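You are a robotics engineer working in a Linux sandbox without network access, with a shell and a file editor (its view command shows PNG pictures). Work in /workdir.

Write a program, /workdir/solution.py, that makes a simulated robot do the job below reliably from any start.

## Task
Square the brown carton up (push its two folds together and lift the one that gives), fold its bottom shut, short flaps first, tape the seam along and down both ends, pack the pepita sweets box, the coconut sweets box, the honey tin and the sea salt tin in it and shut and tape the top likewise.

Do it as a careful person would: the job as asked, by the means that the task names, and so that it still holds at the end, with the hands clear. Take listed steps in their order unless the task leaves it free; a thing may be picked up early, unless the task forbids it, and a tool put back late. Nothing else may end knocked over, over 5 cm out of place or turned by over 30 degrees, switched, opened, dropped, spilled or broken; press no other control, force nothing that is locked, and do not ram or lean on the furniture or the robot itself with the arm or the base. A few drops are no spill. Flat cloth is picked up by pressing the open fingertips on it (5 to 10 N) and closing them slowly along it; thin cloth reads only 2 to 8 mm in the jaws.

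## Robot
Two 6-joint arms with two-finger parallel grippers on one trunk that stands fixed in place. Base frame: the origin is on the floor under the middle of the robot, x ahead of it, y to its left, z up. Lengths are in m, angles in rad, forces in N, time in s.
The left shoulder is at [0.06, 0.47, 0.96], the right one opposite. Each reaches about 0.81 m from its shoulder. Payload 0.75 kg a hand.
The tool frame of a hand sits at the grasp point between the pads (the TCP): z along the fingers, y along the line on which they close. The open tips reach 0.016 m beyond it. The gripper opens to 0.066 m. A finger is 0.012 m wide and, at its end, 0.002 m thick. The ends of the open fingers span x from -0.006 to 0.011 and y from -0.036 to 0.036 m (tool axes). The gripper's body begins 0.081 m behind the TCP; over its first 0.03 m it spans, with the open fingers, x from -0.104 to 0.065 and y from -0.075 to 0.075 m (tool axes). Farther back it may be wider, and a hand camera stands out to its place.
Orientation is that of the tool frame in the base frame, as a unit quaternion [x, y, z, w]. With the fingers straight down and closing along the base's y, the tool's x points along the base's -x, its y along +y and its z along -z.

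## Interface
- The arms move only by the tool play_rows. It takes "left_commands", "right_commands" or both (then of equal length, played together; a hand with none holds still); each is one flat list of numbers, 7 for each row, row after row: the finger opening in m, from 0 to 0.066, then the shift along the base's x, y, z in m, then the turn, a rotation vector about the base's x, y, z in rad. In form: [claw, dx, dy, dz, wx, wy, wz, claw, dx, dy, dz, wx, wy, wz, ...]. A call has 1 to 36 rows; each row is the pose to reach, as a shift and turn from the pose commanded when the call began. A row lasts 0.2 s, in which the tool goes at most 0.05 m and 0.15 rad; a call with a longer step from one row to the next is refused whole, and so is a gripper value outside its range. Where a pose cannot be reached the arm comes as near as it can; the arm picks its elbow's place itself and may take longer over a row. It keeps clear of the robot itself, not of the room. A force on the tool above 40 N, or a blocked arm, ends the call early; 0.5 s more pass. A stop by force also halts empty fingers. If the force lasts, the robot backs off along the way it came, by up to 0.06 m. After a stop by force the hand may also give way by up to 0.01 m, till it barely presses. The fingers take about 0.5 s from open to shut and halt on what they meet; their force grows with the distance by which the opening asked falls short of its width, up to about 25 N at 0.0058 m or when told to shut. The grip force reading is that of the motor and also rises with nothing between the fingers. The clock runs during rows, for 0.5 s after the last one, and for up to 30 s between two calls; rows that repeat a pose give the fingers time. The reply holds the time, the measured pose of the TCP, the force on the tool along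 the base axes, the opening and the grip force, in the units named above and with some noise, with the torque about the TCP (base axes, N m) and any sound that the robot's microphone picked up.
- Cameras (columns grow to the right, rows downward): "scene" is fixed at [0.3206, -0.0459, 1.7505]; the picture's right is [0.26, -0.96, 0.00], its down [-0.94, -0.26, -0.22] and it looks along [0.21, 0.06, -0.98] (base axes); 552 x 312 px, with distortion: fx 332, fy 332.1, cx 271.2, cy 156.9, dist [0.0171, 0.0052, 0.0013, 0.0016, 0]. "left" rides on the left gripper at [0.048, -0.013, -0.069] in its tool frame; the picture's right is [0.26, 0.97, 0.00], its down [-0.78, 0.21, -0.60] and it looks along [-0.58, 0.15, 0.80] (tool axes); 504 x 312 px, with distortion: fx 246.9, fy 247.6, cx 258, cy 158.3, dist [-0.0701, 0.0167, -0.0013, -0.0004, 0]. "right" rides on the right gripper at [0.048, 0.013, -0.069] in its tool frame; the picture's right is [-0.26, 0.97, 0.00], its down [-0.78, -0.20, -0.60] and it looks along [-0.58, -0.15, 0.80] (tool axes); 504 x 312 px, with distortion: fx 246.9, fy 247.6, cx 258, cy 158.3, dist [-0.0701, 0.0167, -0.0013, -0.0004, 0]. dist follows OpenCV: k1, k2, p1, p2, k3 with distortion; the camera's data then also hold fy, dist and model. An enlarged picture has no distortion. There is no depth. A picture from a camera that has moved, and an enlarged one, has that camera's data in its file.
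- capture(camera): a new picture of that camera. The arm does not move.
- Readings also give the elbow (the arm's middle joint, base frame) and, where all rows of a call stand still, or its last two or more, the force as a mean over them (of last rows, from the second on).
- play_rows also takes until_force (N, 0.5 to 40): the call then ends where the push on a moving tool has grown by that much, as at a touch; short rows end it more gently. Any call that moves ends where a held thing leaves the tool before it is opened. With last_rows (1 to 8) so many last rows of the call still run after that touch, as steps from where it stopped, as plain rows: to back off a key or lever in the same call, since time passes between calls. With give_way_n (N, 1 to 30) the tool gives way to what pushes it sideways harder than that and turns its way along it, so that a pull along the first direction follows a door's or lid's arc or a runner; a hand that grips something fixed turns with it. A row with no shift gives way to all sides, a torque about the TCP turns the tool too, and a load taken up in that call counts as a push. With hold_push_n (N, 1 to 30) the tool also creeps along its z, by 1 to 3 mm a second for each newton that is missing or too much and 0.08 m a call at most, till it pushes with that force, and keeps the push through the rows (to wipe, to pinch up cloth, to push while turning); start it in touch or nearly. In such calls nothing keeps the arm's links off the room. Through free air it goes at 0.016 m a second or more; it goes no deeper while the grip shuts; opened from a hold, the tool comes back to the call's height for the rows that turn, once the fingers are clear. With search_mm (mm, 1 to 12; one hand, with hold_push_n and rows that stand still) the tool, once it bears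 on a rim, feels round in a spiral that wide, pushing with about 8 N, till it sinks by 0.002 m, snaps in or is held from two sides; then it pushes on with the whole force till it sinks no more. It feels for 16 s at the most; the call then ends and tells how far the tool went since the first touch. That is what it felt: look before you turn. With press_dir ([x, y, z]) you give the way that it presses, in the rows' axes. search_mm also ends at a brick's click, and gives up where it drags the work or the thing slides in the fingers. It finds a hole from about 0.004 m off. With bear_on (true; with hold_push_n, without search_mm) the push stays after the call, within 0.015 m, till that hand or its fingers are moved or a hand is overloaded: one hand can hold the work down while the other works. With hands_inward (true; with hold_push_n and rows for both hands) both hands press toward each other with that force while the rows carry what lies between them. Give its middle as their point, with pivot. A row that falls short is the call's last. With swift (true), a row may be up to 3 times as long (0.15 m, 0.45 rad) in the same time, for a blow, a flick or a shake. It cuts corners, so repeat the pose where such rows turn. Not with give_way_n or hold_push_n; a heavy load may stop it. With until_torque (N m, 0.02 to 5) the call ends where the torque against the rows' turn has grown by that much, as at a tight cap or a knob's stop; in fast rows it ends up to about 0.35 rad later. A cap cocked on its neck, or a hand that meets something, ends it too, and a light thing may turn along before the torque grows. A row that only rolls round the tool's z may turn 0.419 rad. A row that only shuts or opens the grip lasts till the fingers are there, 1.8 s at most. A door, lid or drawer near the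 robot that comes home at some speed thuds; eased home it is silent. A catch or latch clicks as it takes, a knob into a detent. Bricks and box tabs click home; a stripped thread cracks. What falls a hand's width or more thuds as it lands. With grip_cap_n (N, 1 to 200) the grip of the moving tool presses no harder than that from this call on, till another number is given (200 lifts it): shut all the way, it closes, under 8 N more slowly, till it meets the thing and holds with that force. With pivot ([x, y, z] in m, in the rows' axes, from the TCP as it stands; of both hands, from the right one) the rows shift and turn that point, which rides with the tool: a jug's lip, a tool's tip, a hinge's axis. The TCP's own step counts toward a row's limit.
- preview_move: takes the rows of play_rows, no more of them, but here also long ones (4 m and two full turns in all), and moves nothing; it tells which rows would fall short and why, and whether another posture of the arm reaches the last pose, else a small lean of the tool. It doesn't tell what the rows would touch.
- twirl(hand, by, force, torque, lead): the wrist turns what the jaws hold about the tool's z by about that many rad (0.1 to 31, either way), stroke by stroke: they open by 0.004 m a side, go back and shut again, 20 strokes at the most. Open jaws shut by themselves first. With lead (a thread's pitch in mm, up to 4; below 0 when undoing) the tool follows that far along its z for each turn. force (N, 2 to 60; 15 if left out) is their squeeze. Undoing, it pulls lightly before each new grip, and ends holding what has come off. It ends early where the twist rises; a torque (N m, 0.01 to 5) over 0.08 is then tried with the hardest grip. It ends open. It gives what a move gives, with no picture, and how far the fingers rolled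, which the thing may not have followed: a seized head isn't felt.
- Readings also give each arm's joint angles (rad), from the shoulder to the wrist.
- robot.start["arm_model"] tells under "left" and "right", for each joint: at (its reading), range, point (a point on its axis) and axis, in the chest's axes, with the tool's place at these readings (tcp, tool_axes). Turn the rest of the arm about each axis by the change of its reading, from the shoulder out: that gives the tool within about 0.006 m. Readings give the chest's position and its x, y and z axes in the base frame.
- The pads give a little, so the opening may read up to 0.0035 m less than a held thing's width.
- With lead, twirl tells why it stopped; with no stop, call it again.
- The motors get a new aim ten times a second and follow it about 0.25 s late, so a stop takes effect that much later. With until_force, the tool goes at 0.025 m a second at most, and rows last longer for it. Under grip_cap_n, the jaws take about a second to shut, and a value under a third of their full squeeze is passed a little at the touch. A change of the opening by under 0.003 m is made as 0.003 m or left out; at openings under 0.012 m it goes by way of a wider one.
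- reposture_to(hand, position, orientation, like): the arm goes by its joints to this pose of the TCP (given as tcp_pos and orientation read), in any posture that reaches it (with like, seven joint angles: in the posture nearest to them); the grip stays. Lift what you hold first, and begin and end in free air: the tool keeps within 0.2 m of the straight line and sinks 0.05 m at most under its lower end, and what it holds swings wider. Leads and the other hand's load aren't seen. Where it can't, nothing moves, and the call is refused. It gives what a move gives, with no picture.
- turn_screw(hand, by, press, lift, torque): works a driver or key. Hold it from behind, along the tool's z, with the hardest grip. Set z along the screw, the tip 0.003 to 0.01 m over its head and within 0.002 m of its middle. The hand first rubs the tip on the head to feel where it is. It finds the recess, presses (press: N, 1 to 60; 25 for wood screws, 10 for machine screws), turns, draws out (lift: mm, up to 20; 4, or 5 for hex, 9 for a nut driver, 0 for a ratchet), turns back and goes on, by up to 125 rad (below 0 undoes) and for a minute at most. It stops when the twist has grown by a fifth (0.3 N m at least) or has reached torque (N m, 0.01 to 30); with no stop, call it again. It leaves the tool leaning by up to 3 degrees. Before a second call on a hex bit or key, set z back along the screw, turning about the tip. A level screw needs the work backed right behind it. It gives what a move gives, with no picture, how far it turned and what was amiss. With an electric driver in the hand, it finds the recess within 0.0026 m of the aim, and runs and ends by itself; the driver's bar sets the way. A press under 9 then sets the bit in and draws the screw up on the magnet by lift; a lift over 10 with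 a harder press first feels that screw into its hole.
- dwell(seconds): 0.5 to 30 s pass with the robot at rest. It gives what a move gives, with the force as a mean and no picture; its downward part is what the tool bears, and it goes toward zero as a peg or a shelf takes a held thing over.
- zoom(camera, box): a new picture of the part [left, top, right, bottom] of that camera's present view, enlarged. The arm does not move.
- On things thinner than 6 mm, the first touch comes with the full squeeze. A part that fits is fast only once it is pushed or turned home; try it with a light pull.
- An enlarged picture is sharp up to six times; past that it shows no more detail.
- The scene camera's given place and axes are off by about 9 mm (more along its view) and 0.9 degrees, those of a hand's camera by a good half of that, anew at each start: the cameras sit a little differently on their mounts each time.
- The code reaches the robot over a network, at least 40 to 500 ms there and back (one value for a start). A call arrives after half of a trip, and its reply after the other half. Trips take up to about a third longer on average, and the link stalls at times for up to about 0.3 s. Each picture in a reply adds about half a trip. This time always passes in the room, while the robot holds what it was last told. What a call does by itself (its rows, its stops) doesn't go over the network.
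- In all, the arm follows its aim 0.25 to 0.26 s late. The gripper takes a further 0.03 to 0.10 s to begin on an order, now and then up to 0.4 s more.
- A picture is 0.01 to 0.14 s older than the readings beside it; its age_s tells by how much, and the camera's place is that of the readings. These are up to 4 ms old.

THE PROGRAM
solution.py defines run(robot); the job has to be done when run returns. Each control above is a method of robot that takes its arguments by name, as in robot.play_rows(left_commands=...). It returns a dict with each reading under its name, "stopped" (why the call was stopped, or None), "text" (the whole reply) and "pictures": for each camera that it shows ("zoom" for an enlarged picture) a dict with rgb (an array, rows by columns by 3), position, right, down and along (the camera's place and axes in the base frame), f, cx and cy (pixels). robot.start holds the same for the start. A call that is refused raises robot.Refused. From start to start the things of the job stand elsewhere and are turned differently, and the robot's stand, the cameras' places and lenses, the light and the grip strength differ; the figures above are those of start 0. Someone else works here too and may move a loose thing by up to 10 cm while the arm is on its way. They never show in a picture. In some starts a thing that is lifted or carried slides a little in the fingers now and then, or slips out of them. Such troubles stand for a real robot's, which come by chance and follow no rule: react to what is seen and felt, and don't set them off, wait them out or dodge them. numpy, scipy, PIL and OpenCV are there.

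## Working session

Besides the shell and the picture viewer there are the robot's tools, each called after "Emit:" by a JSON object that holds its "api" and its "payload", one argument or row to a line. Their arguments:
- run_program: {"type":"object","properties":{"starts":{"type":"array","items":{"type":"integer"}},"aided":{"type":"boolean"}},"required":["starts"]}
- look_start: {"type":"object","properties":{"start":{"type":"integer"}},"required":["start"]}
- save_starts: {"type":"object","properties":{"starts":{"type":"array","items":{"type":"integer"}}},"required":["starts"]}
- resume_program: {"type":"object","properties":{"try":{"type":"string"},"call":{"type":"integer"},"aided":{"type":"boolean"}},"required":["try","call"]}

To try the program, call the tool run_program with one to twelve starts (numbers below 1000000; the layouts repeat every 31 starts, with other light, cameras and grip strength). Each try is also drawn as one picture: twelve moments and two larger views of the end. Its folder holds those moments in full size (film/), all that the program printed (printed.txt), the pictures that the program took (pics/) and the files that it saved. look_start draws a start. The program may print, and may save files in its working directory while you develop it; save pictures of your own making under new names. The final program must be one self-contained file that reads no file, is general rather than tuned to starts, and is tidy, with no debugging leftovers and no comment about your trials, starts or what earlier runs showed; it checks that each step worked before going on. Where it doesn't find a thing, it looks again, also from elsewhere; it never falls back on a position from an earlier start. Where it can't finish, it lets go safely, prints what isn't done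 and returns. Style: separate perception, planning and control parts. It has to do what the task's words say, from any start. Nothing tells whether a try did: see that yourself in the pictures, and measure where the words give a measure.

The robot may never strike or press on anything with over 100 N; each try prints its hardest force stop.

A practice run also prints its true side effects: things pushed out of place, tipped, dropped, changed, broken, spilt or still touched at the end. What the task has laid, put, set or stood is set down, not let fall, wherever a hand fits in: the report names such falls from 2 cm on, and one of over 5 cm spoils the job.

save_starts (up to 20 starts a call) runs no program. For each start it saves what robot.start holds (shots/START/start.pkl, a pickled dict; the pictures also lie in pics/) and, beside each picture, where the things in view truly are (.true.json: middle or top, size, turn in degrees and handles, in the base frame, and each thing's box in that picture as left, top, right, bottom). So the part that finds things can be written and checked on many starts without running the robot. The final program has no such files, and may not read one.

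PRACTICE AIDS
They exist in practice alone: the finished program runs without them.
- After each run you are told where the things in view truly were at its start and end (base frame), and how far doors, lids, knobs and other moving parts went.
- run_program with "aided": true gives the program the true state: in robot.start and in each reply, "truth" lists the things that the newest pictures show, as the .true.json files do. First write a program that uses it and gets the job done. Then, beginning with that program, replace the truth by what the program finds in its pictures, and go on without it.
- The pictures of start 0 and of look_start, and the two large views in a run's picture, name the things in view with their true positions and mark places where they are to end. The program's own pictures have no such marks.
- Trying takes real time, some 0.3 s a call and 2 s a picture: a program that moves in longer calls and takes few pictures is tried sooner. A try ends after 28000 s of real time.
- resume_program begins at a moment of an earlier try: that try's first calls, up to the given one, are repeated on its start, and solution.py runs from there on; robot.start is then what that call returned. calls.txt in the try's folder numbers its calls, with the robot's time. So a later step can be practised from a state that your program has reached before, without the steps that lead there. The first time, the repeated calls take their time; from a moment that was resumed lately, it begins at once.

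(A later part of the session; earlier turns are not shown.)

```bash
cd /workdir && ls runs | tail -5; ls runs/*082* ; for f in runs/*082*/*/out.txt runs/*082*/out.txt; do [ -f $f ] && { echo == $f; cat $f | cut -c1-1200; }; done 2>/dev/null | head -120
```

```text
081_start1
082_start10
082_start4
082_start6
082_start8
runs/082_start10:
calls.txt
film
film.png
log.bin
out.txt
pics
printed.txt
solution.py

runs/082_start4:
calls.txt
film
film.png
log.bin
out.txt
pics
printed.txt
solution.py

runs/082_start6:
calls.txt
film
film.png
log.bin
out.txt
pics
printed.txt
solution.py

runs/082_start8:
calls.txt
film
film.png
log.bin
out.txt
pics
printed.txt
solution.py
== runs/082_start10/out.txt
83 t128 find the thi car [ 0 -3  1] tap [-2 -4  0] pep [-1 -2 -1] coc [-1 -3 -1] hon [-1 -3  0] sea [-1 -2  0] table 0.731 0.325
99 t157 make room car [ 0 -3  1] tap [-2 -5 -1] pep [-1 -2 -1] coc [-1 -3 -1] hon [-1 -3  0] sea [-1 -2  0] table 0.731 0.325
seat [-0.0, 0.2] 123 30 0.3405 0.0112 LW=31 [ 1  6 -3] [2 0 1] [ 4 -9  0] [ 1 -1  1]
134 t212 square the c carton [ 0.466 -0.117  0.805] yaw 96.6 sk 0 fl [0 0 0 0] | true [ 0.468 -0.113  0.732] -83.0 LW=83
m39 153 up LW=81 [ 1 -1  0] [ 0 -2  2] [1 0 0] [-1 -1  0]
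m36/10 162 t253 stand it up carton [ 0.44  -0.096  0.852] yaw -3.5 sk 9 fl [0 1 2 0] | true [ 0.455 -0.023  0.851] 177.0 LW=81
m35 186 t283 creased carton [ 0.429 -0.099  0.852] yaw -4.0 sk 2 fl [46 -1  3  0] | true [ 0.438 -0.024  0.851] 176.0 LBF=45 LW=88
m36 208 t308 creased carton [ 0.429 -0.094  0.852] yaw -4.0 sk 3 fl [46 -1 44  0] | true [ 0.437 -0.019  0.851] 176.0 LBF=45 LW=87 RBF=44
221 nipped 0.0186 LBF=45 LW=88 RBF=149 [ 1 -1  0] [-1  3  1] [1 1 3] [-3  1 -2]
m34 230 t339 nipped carton [ 0.422 -0.092  0.852] yaw -2.6 sk 2 fl [45 -1 89  0] | true [ 0.429 -0.018  0.851] 178.0 LBF=45 LW=88 RBF=89
266 locked LBF=95 LW=88 [0 2 6] [1 2 2] [-1 -2  1] [ 0  0 -1]
287 held FBF=87 LW=88 [ 0  0 16] [ 2 -2  8] [ 0 -1 -1] [-2  1 -2]
m35 slide 0 23 [sw4.4 -1 [1 0 0]] [sw3.9 -2 [ 2 -2  1]] 4.4/12 4.6/16r 4.2/16r | [sw6.7 -3 [3 0 4]] 8.3/2r 8.4/4r 8.5/7r | 9.4/7 8.4/8r 8.4/8r 9.1/9r | [sw3.8 0 [ 6 -1  5]] [sw3.9 -1 [ 6 -1  5]] 4.9/-6 5.3/-8rr | 5.7/-9 4.7/-10S off 
m33 bare 0 405 t567 shut and tap carton [ 0.425 -0.094  0.852] yaw -2.6 sk 2 fl [89 78 88 85] | true [ 0.432 -0.019  0.851] 178.0 LW=88
416 squeezed 0.1505 LW=88 [-1 10  1] [ 0  0 -1] [-1 -9  1] [ 2 -3  0]
418 turned 0.1492 FBF=89 LW=88 [-2 11  1] [-3  0 -3] [-2 -9  0] [ 0 -1  0]
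m33 430 t609 turn it over carton [ 0.422 -0.093  0.785] yaw -1.8 sk -1 fl [ 0  2  0 -2] | true [ 0.422 -0.018  0.785] -2.0 FBF=89 LW=88
m40 453 t640 moved carton [ 0.461 -0.301  0.785] yaw 15.1 sk -1 fl [ 0  2  2 -3] | true [ 0.441 -0.23   0.785] 15.0 FBF=89 LW=88
453 t640 move it to b carton [ 0.461 -0.301  0.785] yaw 15.1 sk -1 fl [ 0  2  2 -3] | true [ 0.441 -0.23   0.785] 15.0 FBF=89 LW=88
504 low 0.0532 FBF=89 LW=88 [0 1 0] [-1  2  0] [ 1  1 -2] [0 0 0]
504 hone [ 58 -36  43] 19 seen [ -7 294   0]
m39 packed 0.75 514 hone [ 64 -36  29] 23 seen [ 62 -37   9]
514 t720 pack the hon carton [ 0.461 -0.301  0.785] yaw 14.7 sk -2 fl [ 0  2  1 -3] | true [ 0.441 -0.229  0.784] 15.0 FBF=89 LW=88
566 low 0.0532 FBF=89 LW=88 [0 0 0] [-1 -1 -1] [ 1  0 -1] [1 0 0]
566 sea  [58 34 45] -27 seen [-10 293   0]
m37 packed 0.74 576 sea  [63 34 30] -30 seen [61 33 10]
576 t799 pack the sea carton [ 0.461 -0.301  0.785] yaw 14.8 sk -1 fl [ 0  2  2 -3] | true [ 0.441 -0.229  0.784] 15.0 LW=88
622 low 0.0494 LW=88 [1 0 0] [-1  0  1] [-3 -1  1] [-2  0 -1]
622 coco [15 23 36] -90 seen [-11 294   0]
m37 packed 0.68 632 coco [13 22 26] -90 seen [11 23 10]
632 t875 pack the coc carton [ 0.461 -0.3    0.785] yaw 15.2 sk -1 fl [ 1 -3  1  1] | true [ 0.442 -0.227  0.782] 15.0 LW=88
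confirm pepita sweets box [ 54.84  -81.997] 0.513401908739157
664 SETBACK the pepita sweets box has been moved attempt:1950>pack:2375>put_in:2357>carrying:2333>grasp:1980>confirm
Setback: the pepita sweets box has been moved
m36 701 low 0.0471 KTF=-3 LW=88 [-1  0 -1] [-1 -1  1] [-3 -1 10] [-1  2  2]
701 pepi [-43  21  40] -90 seen [ 17 201   0]
m38 packed 0.53 711 pepi [-46  23  23] -87 seen [-49  24  10]
711 t980 pack the pep carton [ 0.465 -0.3    0.785] yaw 13.9 sk -1 fl [ 1 -3  0  1] | true [ 0.447 -0.227  0.782] 13.0 LW=88
m36 m37 743 t1021 moved carton [ 0.483 -0.099  0.785] yaw -6.6 sk -2 fl [ 0 -1  0  1] | true [ 0.49  -0.025  0.782] -7.0 LW=88
m38 767 t1051 creased carton [ 0.481 -0.099  0.785] yaw -6.6 sk -2 fl [44 -1  1  1] | true [ 0.489 -0.025  0.782] -7.0 LW=88 RTF=44
m39 791 t1076 creased carton [ 0.479 -0.097  0.785] yaw -7.6 sk -2 fl [44 -1 44  2] | true [ 0.487 -0.022  0.782] -8.0 LTF=42 LW=88 RTF=44
803 nipped 0.0186 LTF=148 LW=88 RTF=43 [ 0 -2  0] [-1  2  2] [2 0 0] [-5  5 -1]
m39 812 t1108 nipped carton [ 0.476 -0.095  0.785] yaw -8.7 sk -2 fl [44  0 91  1] | true [ 0.485 -0.021  0.782] -8.0 LTF=88 LW=88 RTF=43
846 locked FTF=89 LW=88 RTF=94 [-1  2  5] [1 1 2] [0 1 2] [ 1  0 -2]
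863 held FTF=87 LW=88 [ 2 -3 12] [-1  0  5] [ 0  0 -1] [-1  2 -2]
m45 879 SETBACK the tape gun is not to be seen attempt:1950>seal:2328>tape_seam:2210>find_gun:2019>find
Setback: the tape gun is not to be seen
m31 899 locked KTF=52 LW=88 [-4  4  6] [1 1 0] [0 0 0] [-2 -2  0]
918 held FTF=87 LW=88 [ 1  0 15] [-1 -1  5] [ 0  1 -1] [-2  2 -4]
m40 934 SETBACK the tape gun is not to be seen attempt:1950>seal:2328>tape_seam:2210>find_gun:2019>find
Setback: the tape gun is not to be seen
m31 953 locked KTF=52 LW=88 [-3  4  6] [2 2 1] [1 1 1] [-1  0  0]
970 held FTF=86 LW=88 [-1 -1 13] [-1 -2  4] [ 2  1 -1] [1 2 1]
m45 986 SETBACK the tape gun is not to be seen attempt:1950>seal:2328>tape_seam:2210>find_gun:2019>find
Setback: the tape gun is not to be seen
m33 1004 held KTF=52 LTF=93 LW=88 [-1 -3 15] [-2  0 -2] [0 0 0] [ 1  1 -2]
m38 1012 SETBACK no room or reach to take up the tape gun attempt:1950>seal:2328>tape_seam:2211>hoisting_spot>easiest
Setback: no room or reach to take up the tape gun
m33 1030 locked KTF=52 LW=88 [-2  3  5] [2 2 0] [ 1 -1  0] [ 1 -3  1]
1049 held FTF=87 LW=88 [ 0  2 15] [2 0 5] [ 0  0 -2] [ 1  2 -2]
m40 1065 SETBACK the tape gun is not to be seen attempt:1950>seal:2328>tape_seam:2210>find_gun:2019>find
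Setback: the tape gun is not to be seen
Not done: shut and tape its top; put the tape gun back
calls 1073 t 1480.5
== runs/082_start4/out.txt
83 t143 find the thi car [-4 -2 -1] tap [-9 -2 -1] pep [-2 -3  0] coc [-2 -3  0] hon [-2 -3  0] sea [-3 -3  0] table 0.730 0.170
102 t177 make room car [-4 -2 -1] tap [-9 -4 -1] pep [-2 -3  0] coc [-2 -3  0] hon [-2 -3  0] sea [-3 -3  0] table 0.730 0.170
seat [-0.6, 0.4] 140 30 0.3421 0.0118 LW=31 [-2  6 -1] [2 1 0] [ 5 -8  0] [ 2 -1  1]
151 t263 square the c carton [ 0.4   -0.18   0.804] yaw 102.0 sk 0 fl [0 0 0 0] | true [ 0.404 -0.181  0.732] -76.0 LW=85 LTA=42 STA=77 TTA=117
m38 167 up LW=83 [ 0  1 -1] [2 0 1] [2 1 2] [0 1 3]
m38/13 176 t314 stand it up carton [ 0.457 -0.156  0.85 ] yaw -10.0 sk 7 fl [ 1  0 -2  2] | true [ 0.481 -0.084  0.851] 171.0 LW=83 LTA=42 STA=77 TTA=117
m38 198 t346 creased carton [ 0.447 -0.158  0.85 ] yaw -10.7 sk 2 fl [47  0 -2  1] | true [ 0.467 -0.085  0.851] 170.0 LBF=46 LW=88 LTA=42 STA=77 TTA=117
m37 222 t379 creased carton [ 0.449 -0.155  0.85 ] yaw -12.7 sk 3 fl [47  0 42  1] | true [ 0.472 -0.082  0.851] 168.0 LBF=46 LW=87 LTA=42 RBF=42 STA=77 TTA=117
236 SETBACK stopped in row 2 (right hand): the held thing left the tool; the commanded pose is now the measured one attempt:1950>seal:2324>fold_short_flaps:2164>nip_near_flap:2147>grip
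238 nipped 0.0156 LBF=46 LW=88 RBF=154 [ 0 -1 -1] [1 3 1] [ 1  1 -2] [1 1 1]
m38 248 t418 nipped carton [ 0.451 -0.15   0.85 ] yaw -10.3 sk 2 fl [47  0 93  0] | true [ 0.47  -0.077  0.851] 170.0 LBF=46 LW=88 LTA=42 RBF=93 STA=77 TTA=117
283 locked LBF=97 LW=87 RBF=93 [0 1 9] [0 0 2] [-1 -1  3] [ 0  1 -2]
300 held FBF=86 LW=87 RBF=93 [ 0  0 14] [ 0 -2  7] [-1  1 -1] [-1  2 -3]
m40 slide 0 10 [sw1.9 -1 [ 3 -3 -1]] [sw1.6 -0 [ 4 -2  0]] 4.7/11 4.9/12r 5.3/13r | [sw4.7 0 [0 0 0]] 8.7/2r 8.3/2rr 8.4/2r | 8.5/2 8.5/2r 8.5/2r 9.1/3r | [sw3.9 -1 [0 0 1]] 5.1/-4r 5.5/-5r | 5.5/-5 5.6/-13S off 
m34 bare 0 405 t658 shut and tap carton [ 0.46  -0.153  0.85 ] yaw -7.9 sk 2 fl [90 78 92 81] | true [ 0.477 -0.079  0.851] 173.0 LW=87 LTA=42 RBF=93 STA=77 TTA=117
416 squeezed 0.1537 LW=87 RBF=93 [-2 11  1] [4 2 0] [-2 -9  1] [ 1 -3  0]
418 turned 0.1523 LW=87 [-1 10  2] [6 3 3] [ 1 -8 -1] [ 0  0 -1]
m38 430 t706 turn it over carton [ 0.446 -0.199  0.784] yaw -7.9 sk -3 fl [0 0 0 1] | true [ 0.456 -0.124  0.783] -7.0 LW=87 LTA=42 STA=77 TTA=117
m37 455 t739 moved carton [ 0.462 -0.301  0.784] yaw 5.9 sk -3 fl [0 1 0 1] | true [ 0.456 -0.226  0.783] 6.0 LW=87 LTA=42 STA=77 TTA=117
455 t739 move it to b carton [ 0.462 -0.301  0.784] yaw 5.9 sk -3 fl [0 1 0 1] | true [ 0.456 -0.226  0.783] 6.0 LW=87 LTA=42 STA=77 TTA=117
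498 low 0.0531 LW=87 [0 0 0] [-2  1  0] [-1  0  0] [-1  0 -1]
498 hone [ 59 -35  42] -59 seen [-53 230   0]
m35 packed 0.67 508 hone [ 66 -36  28] -53 seen [ 63 -36   9]
508 t823 pack the hon carton [ 0.462 -0.301  0.784] yaw 5.6 sk -3 fl [ 0  0 -1  1] | true [ 0.456 -0.226  0.783] 6.0 LW=87 LTA=42 STA=77 TTA=117
540 low 0.0534 LW=87 [ 0  0 -1] [0 0 5] [ 0  0 -1] [0 0 0]
540 sea  [59 31 44] -44 seen [-66 324   8]
m35 packed 0.74 552 sea  [64 31 29] -45 seen [61 32 10]
552 t890 pack the sea carton [ 0.462 -0.301  0.784] yaw 5.6 sk -3 fl [0 0 0 1] | true [ 0.456 -0.226  0.783] 6.0 LW=87 LTA=42 STA=77 TTA=117
602 low 0.0492 LW=87 [0 0 0] [0 0 0] [-3 -1  1] [-1  1  0]
602 coco [18 23 39] -90 seen [-82 208   0]
m35 packed 0.68 612 coco [13 22 26] -89 seen [ 9 23  9]
612 t983 pack the coc carton [ 0.464 -0.3    0.784] yaw 5.2 sk -3 fl [ 0 -1  0  2] | true [ 0.459 -0.225  0.782] 6.0 LW=87 LTA=42 STA=77 TTA=117
659 low 0.0471 KTF=-3 LW=87 [1 0 0] [-2  1  1] [-6 -1 10] [-1  3  2]
659 pepi [-41  17  42] -89 seen [-87 206   0]
m33 packed 0.71 669 pepi [-45  20  22] -87 seen [-49  20   9]
669 t1068 pack the pep carton [ 0.469 -0.3    0.784] yaw 4.7 sk -3 fl [ 0 -1  0  0] | true [ 0.464 -0.225  0.782] 5.0 LW=87 LTA=42 STA=77 TTA=117
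m36 m37 697 t1107 moved carton [ 0.442 -0.122  0.784] yaw 5.2 sk -3 fl [ 0 -1  0  1] | true [ 0.436 -0.047  0.782] 6.0 LW=87 LTA=42 STA=77 TTA=117
m37 721 t1140 creased carton [ 0.44  -0.123  0.784] yaw 5.1 sk -3 fl [46 -1  0  2] | true [ 0.434 -0.048  0.782] 6.0 LW=87 LTA=42 RTF=44 STA=77 TTA=117
m40 744 t1171 creased carton [ 0.44  -0.124  0.784] yaw 1.1 sk -3 fl [46 -1 42  2] | true [ 0.44  -0.048  0.782] 2.0 LTF=40 LW=87 LTA=42 RTF=44 STA=77 TTA=117
755 SETBACK stopped in row 2 (right hand): the held thing left the tool; the commanded pose is now the measured one attempt:1950>seal:2324>fold_short_flaps:2164>nip_near_flap:2147>grip
757 nipped 0.0154 LTF=150 LW=87 RTF=44 [ 0  1 -1] [1 2 0] [0 1 0] [-1  3  1]
m38 767 t1208 nipped carton [ 0.445 -0.122  0.784] yaw 0.2 sk -3 fl [46  0 92  1] | true [ 0.445 -0.047  0.782] 1.0 LW=87 LTA=42 RTF=44 STA=77 TTA=117
m39 790 t1240 moved carton [ 0.443 -0.122  0.784] yaw 10.4 sk -3 fl [46 -1 90  3] | true [ 0.43  -0.049  0.782] 11.0 LW=87 LTA=42 RTF=44 STA=77 TTA=117
829 locked LW=87 RTF=94 [-2  1  5] [0 0 0] [0 0 2] [-1  1 -2]
851 held FTF=86 LW=87 [ 0  1 14] [-2 -2  4] [ 3  0 -2] [0 1 1]
m44 slide 0 5 [sw1.0 -1 [ 3 -1  1]] [sw1.0 -0 [ 0 -1  1]] 5.2/9r 4.9/10Sr 5.6/11r | [sw4.3 -0 [0 0 0]] 8.6/1r 8.7/5r 8.4/5r | 8.2/6 8.3/6r 8.5/6r 9.4/6r | [sw4.4 0 [2 0 0]] 5.4/-9r 5.4/-9r | 5.2/-10Sr 4.7/-12S off 
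m38 bare 0 958 t1496 shut and tap carton [ 0.441 -0.122  0.784] yaw 10.3 sk -3 fl [89 82 89 78] | true [ 0.43  -0.049  0.782] 11.0 LW=87 LTA=42 STA=77 TTA=117
977 t1521 put the tape carton [ 0.441 -0.122  0.784] yaw 10.3 sk -3 fl [89 82 89 78] | true [ 0.43  -0.049  0.782] 11.0 LW=87 LTA=42 STA=77 TTA=117
The carton is packed and taped shut.
calls 981 t 1530.2
== runs/082_start6/out.txt
83 t136 find the thi car [2 0 0] tap [1 1 0] pep [2 0 1] coc [3 2 0] hon [2 1 0] sea [2 1 0] table 0.730 0.275
99 t165 make room car [2 0 0] tap [-1 -2 -1] pep [2 0 1] coc [3 2 0] hon [2 1 0] sea [2 1 0] table 0.730 0.275
seat [0.2, 1.0] seat [0.3, 1.1] seat [-0.0, -1.5] 125 30 0.3399 0.0118 LW=31 [2 6 0] [ 1 -1  0] [ 2 -7  1] [0 0 0]
```

```bash
cd /workdir && grep -n "def bare_spots" -A32 part/2_shapes.py; cat tools/tapes.py; cat tools/dev.py
```

```text
226:def bare_spots(carton, views):
227-    """At how many of the spots along the upper seam and down its ends the card is seen to bear no tape."""
228-    spots = [(vec(x, 0, HALF_HIGH + 0.002), Z) for x in np.linspace(-0.078, 0.078, 14)]
229-    spots += [(vec(end * (HALF_LONG + 0.002), 0, HALF_HIGH - down), end * X) for end in (1, -1) for down in (0.02, 0.03)]
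230-    bare = 0
231-    for spot, outward in spots:
232-        points = moved(carton.pose @ carton.shear, spot + np.outer((-0.04, -0.011, 0.011, 0.04), Y))
233-        contrasts = []
234-        for view in views:
235-            if view.sees(points).all() and unit(view.eye - points[1]) @ carton.pose[:3, :3] @ outward > 0.25:
236-                red, _, blue = np.log(sampled(view.smooth, view.pixels(points[None]))[0] + 0.02).T
237-                contrasts.append(np.abs((red - blue)[1:3] - (red - blue)[::3]).min())
238-        bare += bool(contrasts) and max(contrasts) < 0.15
239-    return bare
240-
241-
242-# The flat carton's frame lies on the table under its left fold, with x along the fold.
243-FLAT_WIDTH = 0.34
244-FLAT_CARTON = [(block(HALF_HIGH + FLAP, FLAT_WIDTH / 2, 0, 0.0075, 'card'),
245-                about_x(-0.9) @ shift(y=-FLAT_WIDTH / 2))]
246-
247-# The tape gun's frame lies in its middle plane, with x along the handle and z along the roller.
248-GUN_HALF_THICK, ROLLER_RADIUS = 0.029, 0.012
249-ROLLER = shift(0.1415, -0.0505)
250-TAPE_GUN = [(cylinder(0.036, 0.02, 0.026, 'red'), shift(0.038, 0.0095)),
251-            (block(0.063, 0.0105, -0.016, 0.016, 'red'), shift(-0.086, -0.018)),
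252-            (cylinder(ROLLER_RADIUS, -0.026, 0.026, 'black'), ROLLER),
253-            (cylinder(0.053, -0.024, 0.024, 'tape'), shift(0.038, 0.0095))]
254-
255-IN_FINGERS = shift(-0.045, -0.018)
256-
257-
258-def given_way(swivel, tilt, *slide):
#!/usr/bin/env python3
"""tapes RUN/START...: unrolled seam after each taping (near wall left, far wall right) -> /tmp/v.png"""
exec(open('/workdir/tools/lib.py').read())
def strip(vs, pose, sh, k=2):
    s,y=np.meshgrid(np.arange(-205*k,205*k)/k/1e3,np.arange(36*k,-36*k,-1)/k/1e3); over=np.maximum(abs(s)-.103,0)
    P=moved(pose@sh,np.stack([s.clip(-.103,.103),y,HALF_HIGH+.002-over],-1).reshape(-1,3)); out=np.zeros(s.shape+(3,),np.uint8)
    for part,n in ((s<-.103,-X),(abs(s)<=.103,Z),(s>.103,X)):
        Q=P[part.ravel()][::97]
        def q(v): v.screens=[]; return v.sees(Q).mean()**3*(unit(v.eye-Q.mean(0))@pose[:3,:3]@n)*v.focal[0]/length(v.eye-Q.mean(0))
        v=max(vs,key=q)
        if q(v)>60:
            px=v.pixels(P).reshape(*s.shape,2).astype(np.float32); im=cv2.remap(v.rgb,px[...,0],px[...,1],cv2.INTER_LINEAR)[part].astype(float)
            out[part]=np.clip(im*(np.array([160,125,90])/np.median(im,0)),0,255)
    for d in (0,20,40,60,80):
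        for g in (-1,1): out[:10,(205+g*(103+d))*k]=255
    return out
ims=[]
for a in sys.argv[1:]:
    r,st=map(int,a.split('/')); log,marks=load(r,st); V=views(r,st)
    tags={e['n']:e['tags'] for e in log if 'tags' in e}
    for n,t in tags.items():
        if not any('tape its' in x or x in('sealed','turn it over') for x in t): continue
        c=thaw(marks[n])[0].carton
        vs=[v for m,v in V.items() if n-26<m<n+6 and ('sees_tape' in v.entry['where'] or 'find_carton' in v.entry['where']) and (m<=n and ('turn_over' in v.entry['where'])==('turn it over' in t))]
        if not vs: continue
        im=strip(vs,c.pose,c.shear); cv2.putText(im,a+' '+t[0][-6:],(640,60),0,.6,(255,255,255),1); ims.append(im)
save('/tmp/v.png',ims,2)


# ---------------------------------------------------------------- development only
import base64, io, pickle, sys, time, traceback, zlib
np.set_printoptions(precision=3, suppress=True, linewidth=200)
DEV = dict(n=0, log=[], truth={}, marks={}, t=0)


class _P(pickle.Pickler):
    def persistent_id(self, o):
        if isinstance(o, Spy): return 'robot'
        if isinstance(o, type) and globals().get(o.__name__) is o and o.__module__ == Rig.__module__: return o.__name__
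        if isinstance(o, np.ndarray) and o.size > 100000: return 'none'


class _U(pickle.Unpickler):
    def persistent_load(self, k): return DEV['robot'] if k == 'robot' else None if k == 'none' else globals()[k]


def freeze(o):
    b = io.BytesIO(); _P(b).dump(o); return zlib.compress(b.getvalue())


def thaw(b): return _U(io.BytesIO(zlib.decompress(b))).load()


def where():
    return '>'.join('%s:%d' % (f.name, f.lineno) if f.lineno > JOB_LINE else f.name for f in traceback.extract_stack() if f.filename == Rig.play.__code__.co_filename and f.lineno < DEV_LINE and f.name not in ('run', 'call', 'play', 'follow', '<listcomp>'))


class Spy:
    def __init__(s, robot):
        s.r, s.start, s.Refused = robot, robot.start, robot.Refused
        s.note('start', {}, robot.start)

    def note(s, name, kw, r):
        for t in r.get('truth', []): DEV['truth'][t['name'].replace('brown carton ', '')] = t
        e = {k: v for k, v in r.items() if k not in ('pictures', 'text', 'arm_model')}
        DEV['t'] = r.get('t', DEV['t'])
        e.update(n=DEV['n'], name=name, where=where())
        if 'job' in DEV: e['arms'] = {k: (a.goal, a.pose, a.push, a.opening) for k, a in DEV['job'].rig.arms.items() if 'left_tcp_pos' not in r or a.read(r) is None}
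        DEV['log'].append(e)

    def __getattr__(s, name):
        def f(**kw):
            DEV['n'] += 1
            try: r = getattr(s.r, name)(**kw)
            except s.Refused as e:
                print(DEV['n'], 'REFUSED', name, str(e)[:200], where()); raise
            s.note(name, kw, r)
            return r
        return f


def mark(tag):
    DEV['marks'][DEV['n']] = freeze((DEV['job'], DEV['truth'])); DEV['log'][-1].setdefault('tags', []).append(tag)


def angles(T):
    return ' '.join(''.join(w[0] for w in n.replace('brown carton ', '').replace('back', 'K').split()).upper() + '=%d' % round(t['now']) for n, t in sorted(T.items()) if 'now' in t and abs(t['now']) > 2.5 and abs(t['now'] - 90) > .9 and 'back wall' not in n and 'right wall' not in n)


def state(tag=''):
    T = {t['name']: t for t in DEV['log'][-1].get('truth', [])}; j = DEV['job']
    print(DEV['n'], tag, angles(T), *[(a.force.round(0).astype(int), (place_of(a.pose - a.goal) * 1e3).round().astype(int))[k] for a in (j.left, j.right) for k in (0, 1)])


def compare(tag=''):
    j = DEV['job']; T = DEV['truth']; c = j.carton; t = T.get('brown carton')
    out = '%d t%d %s' % (DEV['n'], DEV['t'], tag)
    if c is not None and t: out += ' carton %s yaw %.1f sk %.0f fl %s | true %s %.1f %s' % (place_of(c.pose), yaw_of(c.pose), c.skew, np.round(c.upper).astype(int), vec(*t['centre']), t['yaw'], angles(T))
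    else: out += ' ' + ' '.join('%s %s' % (n[:3], np.r_[1e3 * (place_of(p @ shift(y=-.1 * (n == 'carton'))) - T[m]['centre'])[:2], wrapped(yaw_of(p) - T[m]['yaw'], 90) * ('tin' not in n)].round().astype(int)) for n, p in j.lookout.poses.items() for m in [{'carton': 'brown carton', 'tape gun': 'red tape gun'}.get(n, n)] if m in T) + ' table %.3f %.3f' % (j.lookout.table_z, j.lookout.table_front)
    print(out)


def goods(*names):
    T = DEV['truth']; j = DEV['job']; t = T['brown carton']; C = upright(*t['centre'], t['yaw']) @ shift(y=-.072); C = upright(*place_of(C)[:2], .73, wrapped(t['yaw'], 180))
    for n in names or GOODS:
        print(DEV['n'], n[:4], (moved(inverse(C), [T[n]['centre']])[0] * 1e3).round().astype(int), round(wrapped(T[n]['yaw'] - t['yaw'], 180)), 'seen', (place_of(inverse(j.carton.pose) @ j.lookout.poses[n]) * 1e3 + [0, 0, 54]).round().astype(int))


_view = Rig.view
def _logged_view(self, *a):
    v = _view(self, *a); DEV['log'][-1]['view'] = v; return v
Rig.view = _logged_view
_init = Setback.__init__
def _told(self, *a):
    _init(self, *a); print(DEV['n'], 'SETBACK', str(self)[:160], where())
Setback.__init__ = _told


def run(robot):
    RESUME = min(globals()['RESUME'], key=lambda r: abs(r[2] - robot.start['t']), default=None)
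    DEV['n'] = RESUME[0] if RESUME else 0
    robot = DEV['robot'] = Spy(robot)
    if RESUME and RESUME[1]:
        job, DEV['truth'] = thaw(base64.b64decode(RESUME[1]))
    else:
        if 'scene' not in robot.start['pictures']:
            robot.start = {**robot.start, 'pictures': robot.capture(camera='scene')['pictures']}
        job = Job(robot)
    DEV['job'] = job
    try:
        main(job) if 'main' in globals() else job.run()
    except Exception:
        print(''.join(traceback.format_exc().splitlines(True)[-7:]) * (sys.exc_info()[0] is not Setback))
    finally:
        mark('end')
        for e in DEV['log']:
            if 'view' in e: e['view']._colours = {}
        open('log.bin', 'wb').write(freeze((DEV['log'], DEV['marks'])))
        print('calls', DEV['n'], 't', DEV['t'])
Arm.contact = (0, 0, 0); Job.setbacks = 0
if __name__ != 'sol':
    def print(*a, **k):
        with open('out.txt', 'a') as f: __import__('builtins').print(*a, **k, file=f)
        if a and str(a[0]).startswith(('Not done', 'The carton')): __import__('builtins').print(str(a[0])[:50])
```

```bash
cd /workdir && grep -h -E "slide|bare" runs/082_start8/out.txt runs/082_start6/out.txt runs/081*/out.txt runs/079*/out.txt | cut -c1-520; cat tools/guntrace.py | head -30
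```

```text
m41 slide 0 8 [sw3.8 -1 [ 1 -3  1]] [sw3.5 -1 [ 2 -2  2]] 4.5/15 3.0/16r 3.2/16r | [sw5.0 -1 [0 0 5]] 8.5/4r 9.1/7r 9.5/7r | 8.5/7 8.7/7r 8.7/7r 9.0/8r | [sw2.4 -1 [2 1 6]] 4.6/-9 5.3/-10 [sw5.4 -7 [ 4 -1  4]] [sw5.4 -2 [ 1 -2  4]] [sw5.6 -3 [ 4 -2  4]] 5.4/-7 5.8/-8rr | 5.7/-9 4.9/-16S off 
m35 bare 0 422 t613 shut and tap carton [ 0.437 -0.097  0.848] yaw -1.2 sk 3 fl [90 95 88 82] | true [ 0.442 -0.025  0.851] 179.0 FBF=89 LW=87
m43 slide 0 8 [sw3.6 -1 [ 1 -3  1]] [sw3.0 -2 [ 3 -2  1]] 4.7/14r 4.7/16SrSrr 3.2/16rr | [sw6.6 -1 [ 3 -1  4]] 8.5/4r 8.6/5r 9.0/6r | 8.5/7 9.6/8r 8.3/8r 9.7/9r | [sw6.4 -1 [5 1 4]] 4.8/-11r 5.0/-11r | 5.9/-12Sr 4.7/-16S off 
m36 bare 0 979 t1377 shut and tap carton [ 0.482 -0.103  0.781] yaw -10.8 sk -3 fl [90 89 86 80] | true [ 0.493 -0.032  0.782] -11.0 LW=87
m40 slide 0 -6 [sw3.5 -0 [-2  0  2]] [sw3.4 -1 [ 0 -1  2]] 5.0/3 6.1/4r 6.4/5r | [sw4.3 -0 [1 1 3]] 9.1/2r 8.4/4rr 8.7/4r | 9.5/4 8.2/4r 8.4/4r 8.4/4r | [sw5.8 0 [0 0 1]] 5.5/-2r 5.9/-4rr | 6.1/-5 5.2/-5S off 
m34 bare 0 386 t587 shut and tap carton [ 0.428 -0.083  0.851] yaw 1.0 sk 3 fl [89 76 86 80] | true [ 0.428 -0.013  0.851] -179.0 LW=87
m43 slide 0 -7 [sw2.7 -0 [0 0 1]] [sw3.9 -0 [ 2 -1  2]] 5.3/2r 6.1/3r 6.7/4r | [sw5.2 -0 [1 1 3]] 8.5/2r 8.8/3rr 8.5/3r | 9.4/4 8.2/4r 8.7/5r 8.7/5r | [sw5.4 2 [ 3 -2  2]] 5.2/-3r 5.7/-6r | 4.7/-6r 5.1/-7SrS off 
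m36 bare 0 924 t1353 shut and tap carton [ 0.483 -0.1    0.784] yaw -11.3 sk -1 fl [90 84 87 85] | true [ 0.494 -0.03   0.782] -11.0 LW=88
slide 80 47 [ 0.46  -0.6    0.762] -29.999999999999996 0.08
slide 0 -8 [sw-0.8 -2 [-5  2  2]] [sw-0.5 -2 [-3  1  1]] 5.4/4 5.2/6r 6.4/7r | [sw0.0 -1 [1 2 4]] 8.6/2r 9.3/4r 8.6/4r | 8.5/5 9.4/5r 9.1/5r 8.8/5r | [sw-1.3 1 [-1  2  3]] 5.9/-5r 6.4/-7r | 4.8/-7r 5.0/-8S off 
bare 0 476 t763 sealed carton [ 0.468 -0.085  0.853] yaw 1.3 sk 2 fl [89 82 86 81] | true [ 0.472 -0.012  0.851] -178.0 LW=87
bare 0 420 t725 shut and tap carton [ 0.494 -0.09   0.853] yaw -3.1 sk 2 fl [89 78 94 78] | true [ 0.498 -0.017  0.851] 177.0 FBF=89 LW=87 RBF=93
bare 0 968 t1622 shut and tap carton [ 0.485 -0.102  0.787] yaw -12.3 sk -3 fl [90 80 88 89] | true [ 0.494 -0.029  0.782] -12.0 LW=87
bare 0 387 t587 shut and tap carton [ 0.414 -0.136  0.851] yaw 1.6 sk 3 fl [89 80 85 80] | true [ 0.409 -0.064  0.851] -179.0 LW=87 LTA=42 STA=77 TTA=117
bare 0 887 t1282 shut and tap carton [ 0.435 -0.14   0.785] yaw -11.5 sk -3 fl [90 83 88 81] | true [ 0.441 -0.07   0.782] -12.0 LW=87 LTA=42 STA=77 TTA=117
bare 0 551 t803 shut and tap carton [ 0.532 -0.107  0.851] yaw -7.5 sk 2 fl [86 80 83 88] | true [ 0.542 -0.04   0.851] 172.0 LW=87 RBF=91
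bare 0 1101 t1564 shut and tap carton [ 0.532 -0.098  0.784] yaw -13.8 sk -3 fl [88 77 88 87] | true [ 0.544 -0.033  0.782] -14.0 LW=87
#!/usr/bin/env python3
"""guntrace RUN/START LO HI: true roller place in the true carton frame"""
exec(open('/workdir/tools/lib.py').read())
from scipy.optimize import least_squares
log = load(*map(int, sys.argv[1].split('/')))[0]; lo, hi = map(int, sys.argv[2:4]); T = {}; C0=None; last=None
for e in log:
    now = {t['name'].replace('brown carton ', ''): t for t in e.get('truth', [])}; T.update(now)
    if not lo <= e['n'] <= hi or 'view' in e or 'red tape gun' not in now: continue
    c, g = T['brown carton'], T['red tape gun']
    lw = T['left wall']['now']
    C = upright(*c['centre'], c['yaw']); C = upright(*place_of(C @ shift(y=.072 if abs(c['yaw'])>90 else -.072)), wrapped(c['yaw'], 180))
    C0 = C if C0 is None else C0
    goal, hand, push, o = e['arms']['right']
    G0 = hand @ inverse(ON_HANDLE)
    def G(v): return at(vec(*g['centre']) - place_of(G0)) @ G0 @ about_y(v[0]) @ about_z(v[1])
    v = least_squares(lambda v: moved(G(v), [(-.0935, -.018, 0)])[0] - g['handles'][0], [0, 0]).x
    r = place_of(inverse(C) @ G(v) @ ROLLER) - HALF_HIGH * Z
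    m = place_of(inverse(C) @ G0 @ ROLLER) - HALF_HIGH * Z
    ax = (inverse(C) @ G(v))[:3, 0]
    w = e['where'].split('>'); w = [x.split(':')[0] for x in w]
    row = '%d %-8s roller %s pitch %.0f sw %.0f tl %.0f cart %s %d f%s %s %s' % (e['n'], w[-2][:8], (r * 1e3).round().astype(int), np.degrees(np.arctan2(-ax[2], ax[0])), *v, (place_of(C - C0) * 1e3).round().astype(int), c.get('tilt', 0), np.round(e['right_wrist_force']).astype(int), ' '.join(''.join(w[0] for w in n.replace('back', 'K').split()).upper()[:2] + '%d' % round(t['now']) for n, t in sorted(now.items()) if 'now' in t and abs(t['now']) > 2.5 and abs(t['now']-90) > 1.5 and ('flap' in n)), e.get('heard', ''))
    print(' '.join(row.replace('[ ', '[').split()))
```

```bash
cd /workdir && python3 tools/guntrace.py 82/8 300 420 | cut -c1-130
```

```text
300 grasp roller [247 -633 -143] pitch 0 sw 0 tl -1 cart [0 0 0] 90 f[0 0 0] FB87
303 grasp roller [247 -633 -143] pitch 0 sw 0 tl -1 cart [0 0 0] 90 f[0 0 2] FB87
304 grasp roller [247 -633 -142] pitch -0 sw 0 tl -0 cart [0 0 0] 90 f[-2 1 2] FB87
305 grasp roller [247 -633 -142] pitch -0 sw -0 tl -0 cart [0 0 0] 90 f[-2 1 1] FB87
306 grasp roller [247 -633 -143] pitch 0 sw 0 tl -1 cart [0 0 0] 90 f[0 0 0] FB87
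307 grasp roller [247 -633 -144] pitch 1 sw 1 tl -0 cart [0 0 0] 90 f[0 -1 0] FB87
308 tape_sea roller [182 -608 -143] pitch 0 sw 0 tl -0 cart [0 0 0] 90 f[3 0 -2] FB87
309 bear_gun roller [169 -625 -158] pitch 71 sw 3 tl -0 cart [0 0 0] 90 f[-2 2 -3] FB87
310 bear_gun roller [ 26 -155 28] pitch 76 sw 3 tl -1 cart [0 0 0] 90 f[0 0 -5] FB87
311 bear_gun roller [ 22 -140 33] pitch 76 sw 3 tl -1 cart [0 0 0] 90 f[0 0 -6] FB87
314 fly roller [52 9 37] pitch 73 sw 3 tl -0 cart [0 0 0] 90 f[-2 -1 -4] FB87
316 fly roller [62 -5 35] pitch 72 sw 3 tl -1 cart [0 0 0] 90 f[2 1 -5] FB87
317 fly roller [128 -1 36] pitch 56 sw 3 tl -0 cart [0 0 0] 90 f[-2 -2 -5] FB87
318 fly roller [131 -3 -15] pitch 68 sw 3 tl -1 cart [0 0 0] 90 f[-3 -1 -3] FB87
319 fly roller [126 0 -50] pitch 80 sw 4 tl -1 cart [0 0 0] 90 f[-3 -1 -4] FB87
320 fly roller [123 -2 -54] pitch 80 sw 3 tl -1 cart [0 0 0] 90 f[4 2 -5] FB87
322 fly roller [121 1 -53] pitch 80 sw 3 tl -0 cart [0 0 0] 90 f[4 2 -5] FB87
323 press roller [113 5 -50] pitch 79 sw 4 tl 1 cart [0 1 0] 90 f[6 1 -5] FB87
324 press roller [112 -1 -51] pitch 79 sw 3 tl 2 cart [0 1 0] 90 f[7 2 -5] FB87
325 press roller [113 1 -51] pitch 80 sw 4 tl 5 cart [0 1 0] 90 f[5 1 -6] FB87
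326 press roller [113 1 -51] pitch 80 sw 5 tl 9 cart [0 1 0] 90 f[4 -1 -5] FB87
327 press roller [113 2 -52] pitch 80 sw 4 tl 12 cart [0 1 0] 90 f[4 -1 -3] FB87
328 press roller [112 4 -51] pitch 80 sw 5 tl 14 cart [0 1 0] 90 f[3 -1 -3] FB87
329 press roller [112 4 -42] pitch 76 sw 5 tl 14 cart [0 1 0] 90 f[7 1 -4] FB87
330 press roller [113 2 -41] pitch 76 sw 4 tl 14 cart [0 1 0] 90 f[6 -1 -6] FB87 rip
331 press roller [113 2 -41] pitch 76 sw 5 tl 15 cart [0 1 0] 90 f[7 0 -6] FB87
332 press roller [113 2 -40] pitch 76 sw 5 tl 15 cart [0 1 0] 90 f[5 -1 -6] FB87
333 press roller [112 5 -39] pitch 76 sw 5 tl 15 cart [0 1 0] 90 f[3 -1 -5] FB87
334 press roller [112 3 -38] pitch 76 sw 5 tl 15 cart [0 1 0] 90 f[3 -1 -5] FB87
335 press roller [113 6 -21] pitch 68 sw 6 tl 15 cart [-1 2 0] 90 f[8 0 -5] FB87 rip
336 press roller [113 6 -21] pitch 68 sw 6 tl 15 cart [-1 2 0] 90 f[7 1 -5] FB87
337 press roller [113 4 -21] pitch 68 sw 5 tl 15 cart [-1 2 0] 90 f[6 0 -5] FB87
338 press roller [114 5 -20] pitch 67 sw 5 tl 15 cart [-1 2 0] 90 f[6 0 -5] FB87
339 press roller [114 5 -19] pitch 67 sw 5 tl 15 cart [-1 2 0] 90 f[4 -1 -6] FB87
340 press roller [114 8 -19] pitch 67 sw 6 tl 15 cart [-1 2 0] 90 f[5 0 -6] FB87
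341 fly roller [125 -1 -19] pitch 66 sw 5 tl -1 cart [-1 2 0] 90 f[-3 -1 -4] FB87
342 fly roller [124 2 23] pitch 50 sw 4 tl -1 cart [-1 2 0] 90 f[3 2 -5] FB87 snap
343 fly roller [83 3 27] pitch 44 sw 5 tl -1 cart [-1 2 0] 90 f[2 1 -5] FB87
344 fly roller [83 -1 24] pitch 44 sw 5 tl -1 cart [-1 2 0] 90 f[0 1 -3] FB87
346 fly roller [84 0 17] pitch 44 sw 5 tl -1 cart [-1 2 0] 90 f[0 -1 -3] FB87
347 press roller [88 1 14] pitch 41 sw 5 tl 1 cart [-1 2 0] 90 f[-1 0 4] rip
348 press roller [87 0 13] pitch 41 sw 4 tl 2 cart [-1 2 0] 90 f[-2 1 4]
349 press roller [89 0 15] pitch 41 sw 4 tl 3 cart [-1 1 0] 90 f[-3 0 4]
350 press roller [90 1 15] pitch 42 sw 5 tl 4 cart [-1 1 0] 90 f[-1 1 4]
351 press roller [62 -8 13] pitch 42 sw 4 tl 4 cart [-1 1 0] 90 f[3 0 0] FB88 rip
352 press roller [58 -7 14] pitch 42 sw 3 tl 4 cart [-1 1 0] 90 f[3 1 1] FB88
353 press roller [59 -6 15] pitch 42 sw 3 tl 5 cart [-1 1 0] 90 f[0 0 1] FB88
354 press roller [55 -6 14] pitch 43 sw 3 tl 5 cart [-1 1 0] 90 f[-1 -2 3]
355 press roller [25 -5 14] pitch 43 sw 3 tl 6 cart [-1 1 0] 90 f[2 1 1] rip
356 press roller [24 -8 14] pitch 43 sw 2 tl 6 cart [-1 1 0] 90 f[2 0 2]
357 lay_tape roller [24 -6 14] pitch 43 sw 3 tl 6 cart [-1 1 0] 90 f[3 0 2]
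358 lay_tape roller [23 -7 14] pitch 43 sw 2 tl 6 cart [-1 1 0] 90 f[2 1 2]
359 press roller [23 -6 14] pitch 40 sw 2 tl 6 cart [-1 1 0] 90 f[2 1 2]
360 press roller [-10 -7 13] pitch 40 sw 3 tl 6 cart [-1 1 0] 90 f[2 1 2] rip
361 press roller [-44 -8 13] pitch 41 sw 2 tl 6 cart [-1 1 0] 90 f[1 0 0] rip
362 press roller [-43 -9 14] pitch 40 sw 2 tl 7 cart [-1 1 0] 90 f[1 1 2]
363 press roller [-73 -9 14] pitch 40 sw 2 tl 7 cart [-1 1 0] 90 f[1 2 1] rip
364 press roller [-76 -7 13] pitch 40 sw 3 tl 7 cart [-1 1 0] 90 f[2 0 2]
365 fly roller [-88 -8 13] pitch 42 sw 1 tl -1 cart [-1 1 0] 90 f[0 0 -4]
366 fly roller [-123 -9 10] pitch 36 sw 1 tl -1 cart [-1 1 0] 90 f[1 3 -6]
367 fly roller [-123 -8 -12] pitch 34 sw 1 tl -1 cart [-1 1 0] 90 f[0 1 -3]
368 fly roller [-120 -8 -13] pitch 34 sw 1 tl -1 cart [-1 1 0] 90 f[-2 -1 -4]
370 fly roller [-119 -1 -13] pitch 34 sw 1 tl -1 cart [-1 1 0] 90 f[0 -1 -3]
371 press roller [-119 6 -27] pitch 41 sw 3 tl -7 cart [-1 1 0] 90 f[-3 -2 -3]
372 press roller [-120 6 -22] pitch 40 sw 3 tl -8 cart [-1 1 0] 90 f[-2 1 -5]
373 press roller [-119 8 -22] pitch 40 sw 4 tl -10 cart [-1 1 0] 90 f[-3 0 -7]
374 press roller [-119 10 -21] pitch 40 sw 4 tl -13 cart [-1 1 0] 90 f[-2 0 -6]
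375 press roller [-119 15 -20] pitch 40 sw 5 tl -13 cart [-1 1 0] 90 f[-4 -2 -3]
376 press roller [-119 14 -22] pitch 40 sw 5 tl -15 cart [-1 1 0] 90 f[-3 2 -3]
377 press roller [-120 13 -51] pitch 40 sw 5 tl -15 cart [-1 1 0] 90 f[-3 0 -2]
378 press roller [-120 14 -53] pitch 40 sw 6 tl -16 cart [-1 1 0] 90 f[-3 1 -4]
379 fly roller [-160 17 -72] pitch 48 sw 5 tl -15 cart [-1 1 0] 90 f[1 2 -6] snap
380 fly roller [-163 15 -45] pitch 49 sw 6 tl -15 cart [-1 1 0] 90 f[-1 1 -6]
382 fly roller [-142 4 -28] pitch 43 sw 6 tl -15 cart [-1 1 0] 90 f[1 1 -4]
384 fly roller [-154 2 -41] pitch 48 sw 5 tl -15 cart [-1 1 0] 90 f[1 0 -4]
386 fly roller [-154 1 -39] pitch 47 sw 5 tl -15 cart [-1 1 0] 90 f[-1 1 -6]
387 press roller [-127 -4 -37] pitch 46 sw 5 tl -16 cart [-1 1 0] 90 f[-1 -2 -3]
388 press roller [-122 2 -20] pitch 43 sw 6 tl -16 cart [-1 1 0] 90 f[0 0 -6]
389 press roller [-120 4 -15] pitch 40 sw 5 tl -15 cart [-1 1 0] 90 f[-4 -1 -3]
390 press roller [-119 4 -45] pitch 40 sw 5 tl -15 cart [-1 1 0] 90 f[-4 1 -3] rip
391 press roller [-119 5 -47] pitch 40 sw 6 tl -15 cart [-1 1 0] 90 f[-5 0 -3]
392 press roller [-119 2 -50] pitch 40 sw 6 tl -17 cart [-1 1 0] 90 f[-4 1 -1] rip
393 press roller [-120 4 -63] pitch 41 sw 6 tl -17 cart [-1 1 0] 90 f[-4 1 -3]
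394 press roller [-120 2 -67] pitch 42 sw 6 tl -18 cart [-1 1 0] 90 f[-4 1 -2]
395 press roller [-126 6 -58] pitch 55 sw 6 tl -17 cart [-1 1 0] 90 f[-4 0 -3] snap
396 press roller [-124 9 -57] pitch 54 sw 6 tl -18 cart [-1 1 0] 90 f[-7 2 2]
397 press roller [-124 10 -60] pitch 52 sw 6 tl -18 cart [2 0 0] 90 f[-7 0 1]
398 press roller [-121 10 -61] pitch 49 sw 6 tl -18 cart [12 -2 0] 90 f[-6 1 0]
399 fly roller [-178 13 -71] pitch 65 sw 5 tl -11 cart [12 -2 0] 90 f[0 0 -6]
400 fly roller [-174 17 41] pitch 61 sw 6 tl -10 cart [12 -2 0] 90 f[0 1 -6]
401 tape_sea roller [-173 16 42] pitch 61 sw 6 tl -9 cart [12 -2 0] 90 f[0 1 -6]
402 bear_gun roller [ 52 -470 -67] pitch 71 sw 6 tl -4 cart [12 -2 0] 90 f[-2 3 -4]
403 bear_gun roller [109 -623 -133] pitch 73 sw 6 tl -4 cart [12 -2 0] 90 f[-1 2 -4]
404 bear_gun roller [132 -628 -140] pitch 2 sw 1 tl -0 cart [12 -2 0] 90 f[1 0 -2]
405 bear_gun roller [134 -625 -141] pitch 1 sw 0 tl -1 cart [12 -2 0] 90 f[-1 0 0]
406 put_gun_ roller [202 -645 -145] pitch 2 sw 2 tl -1 cart [12 -2 0] 90 f[-2 2 0]
407 let_go roller [202 -645 -142] pitch -0 sw -0 tl -2 cart [12 -2 0] 90 f[-1 1 1]
408 let_go roller [202 -645 -142] pitch -0 sw -0 tl -1 cart [12 -2 0] 90 f[0 1 -1]
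409 go roller [202 -645 -143] pitch 0 sw -0 tl -1 cart [12 -2 0] 90 f[0 -1 -1]
410 views_of roller [202 -645 -143] pitch 0 sw -0 tl -1 cart [12 -2 0] 90 f[0 -1 -2]
```

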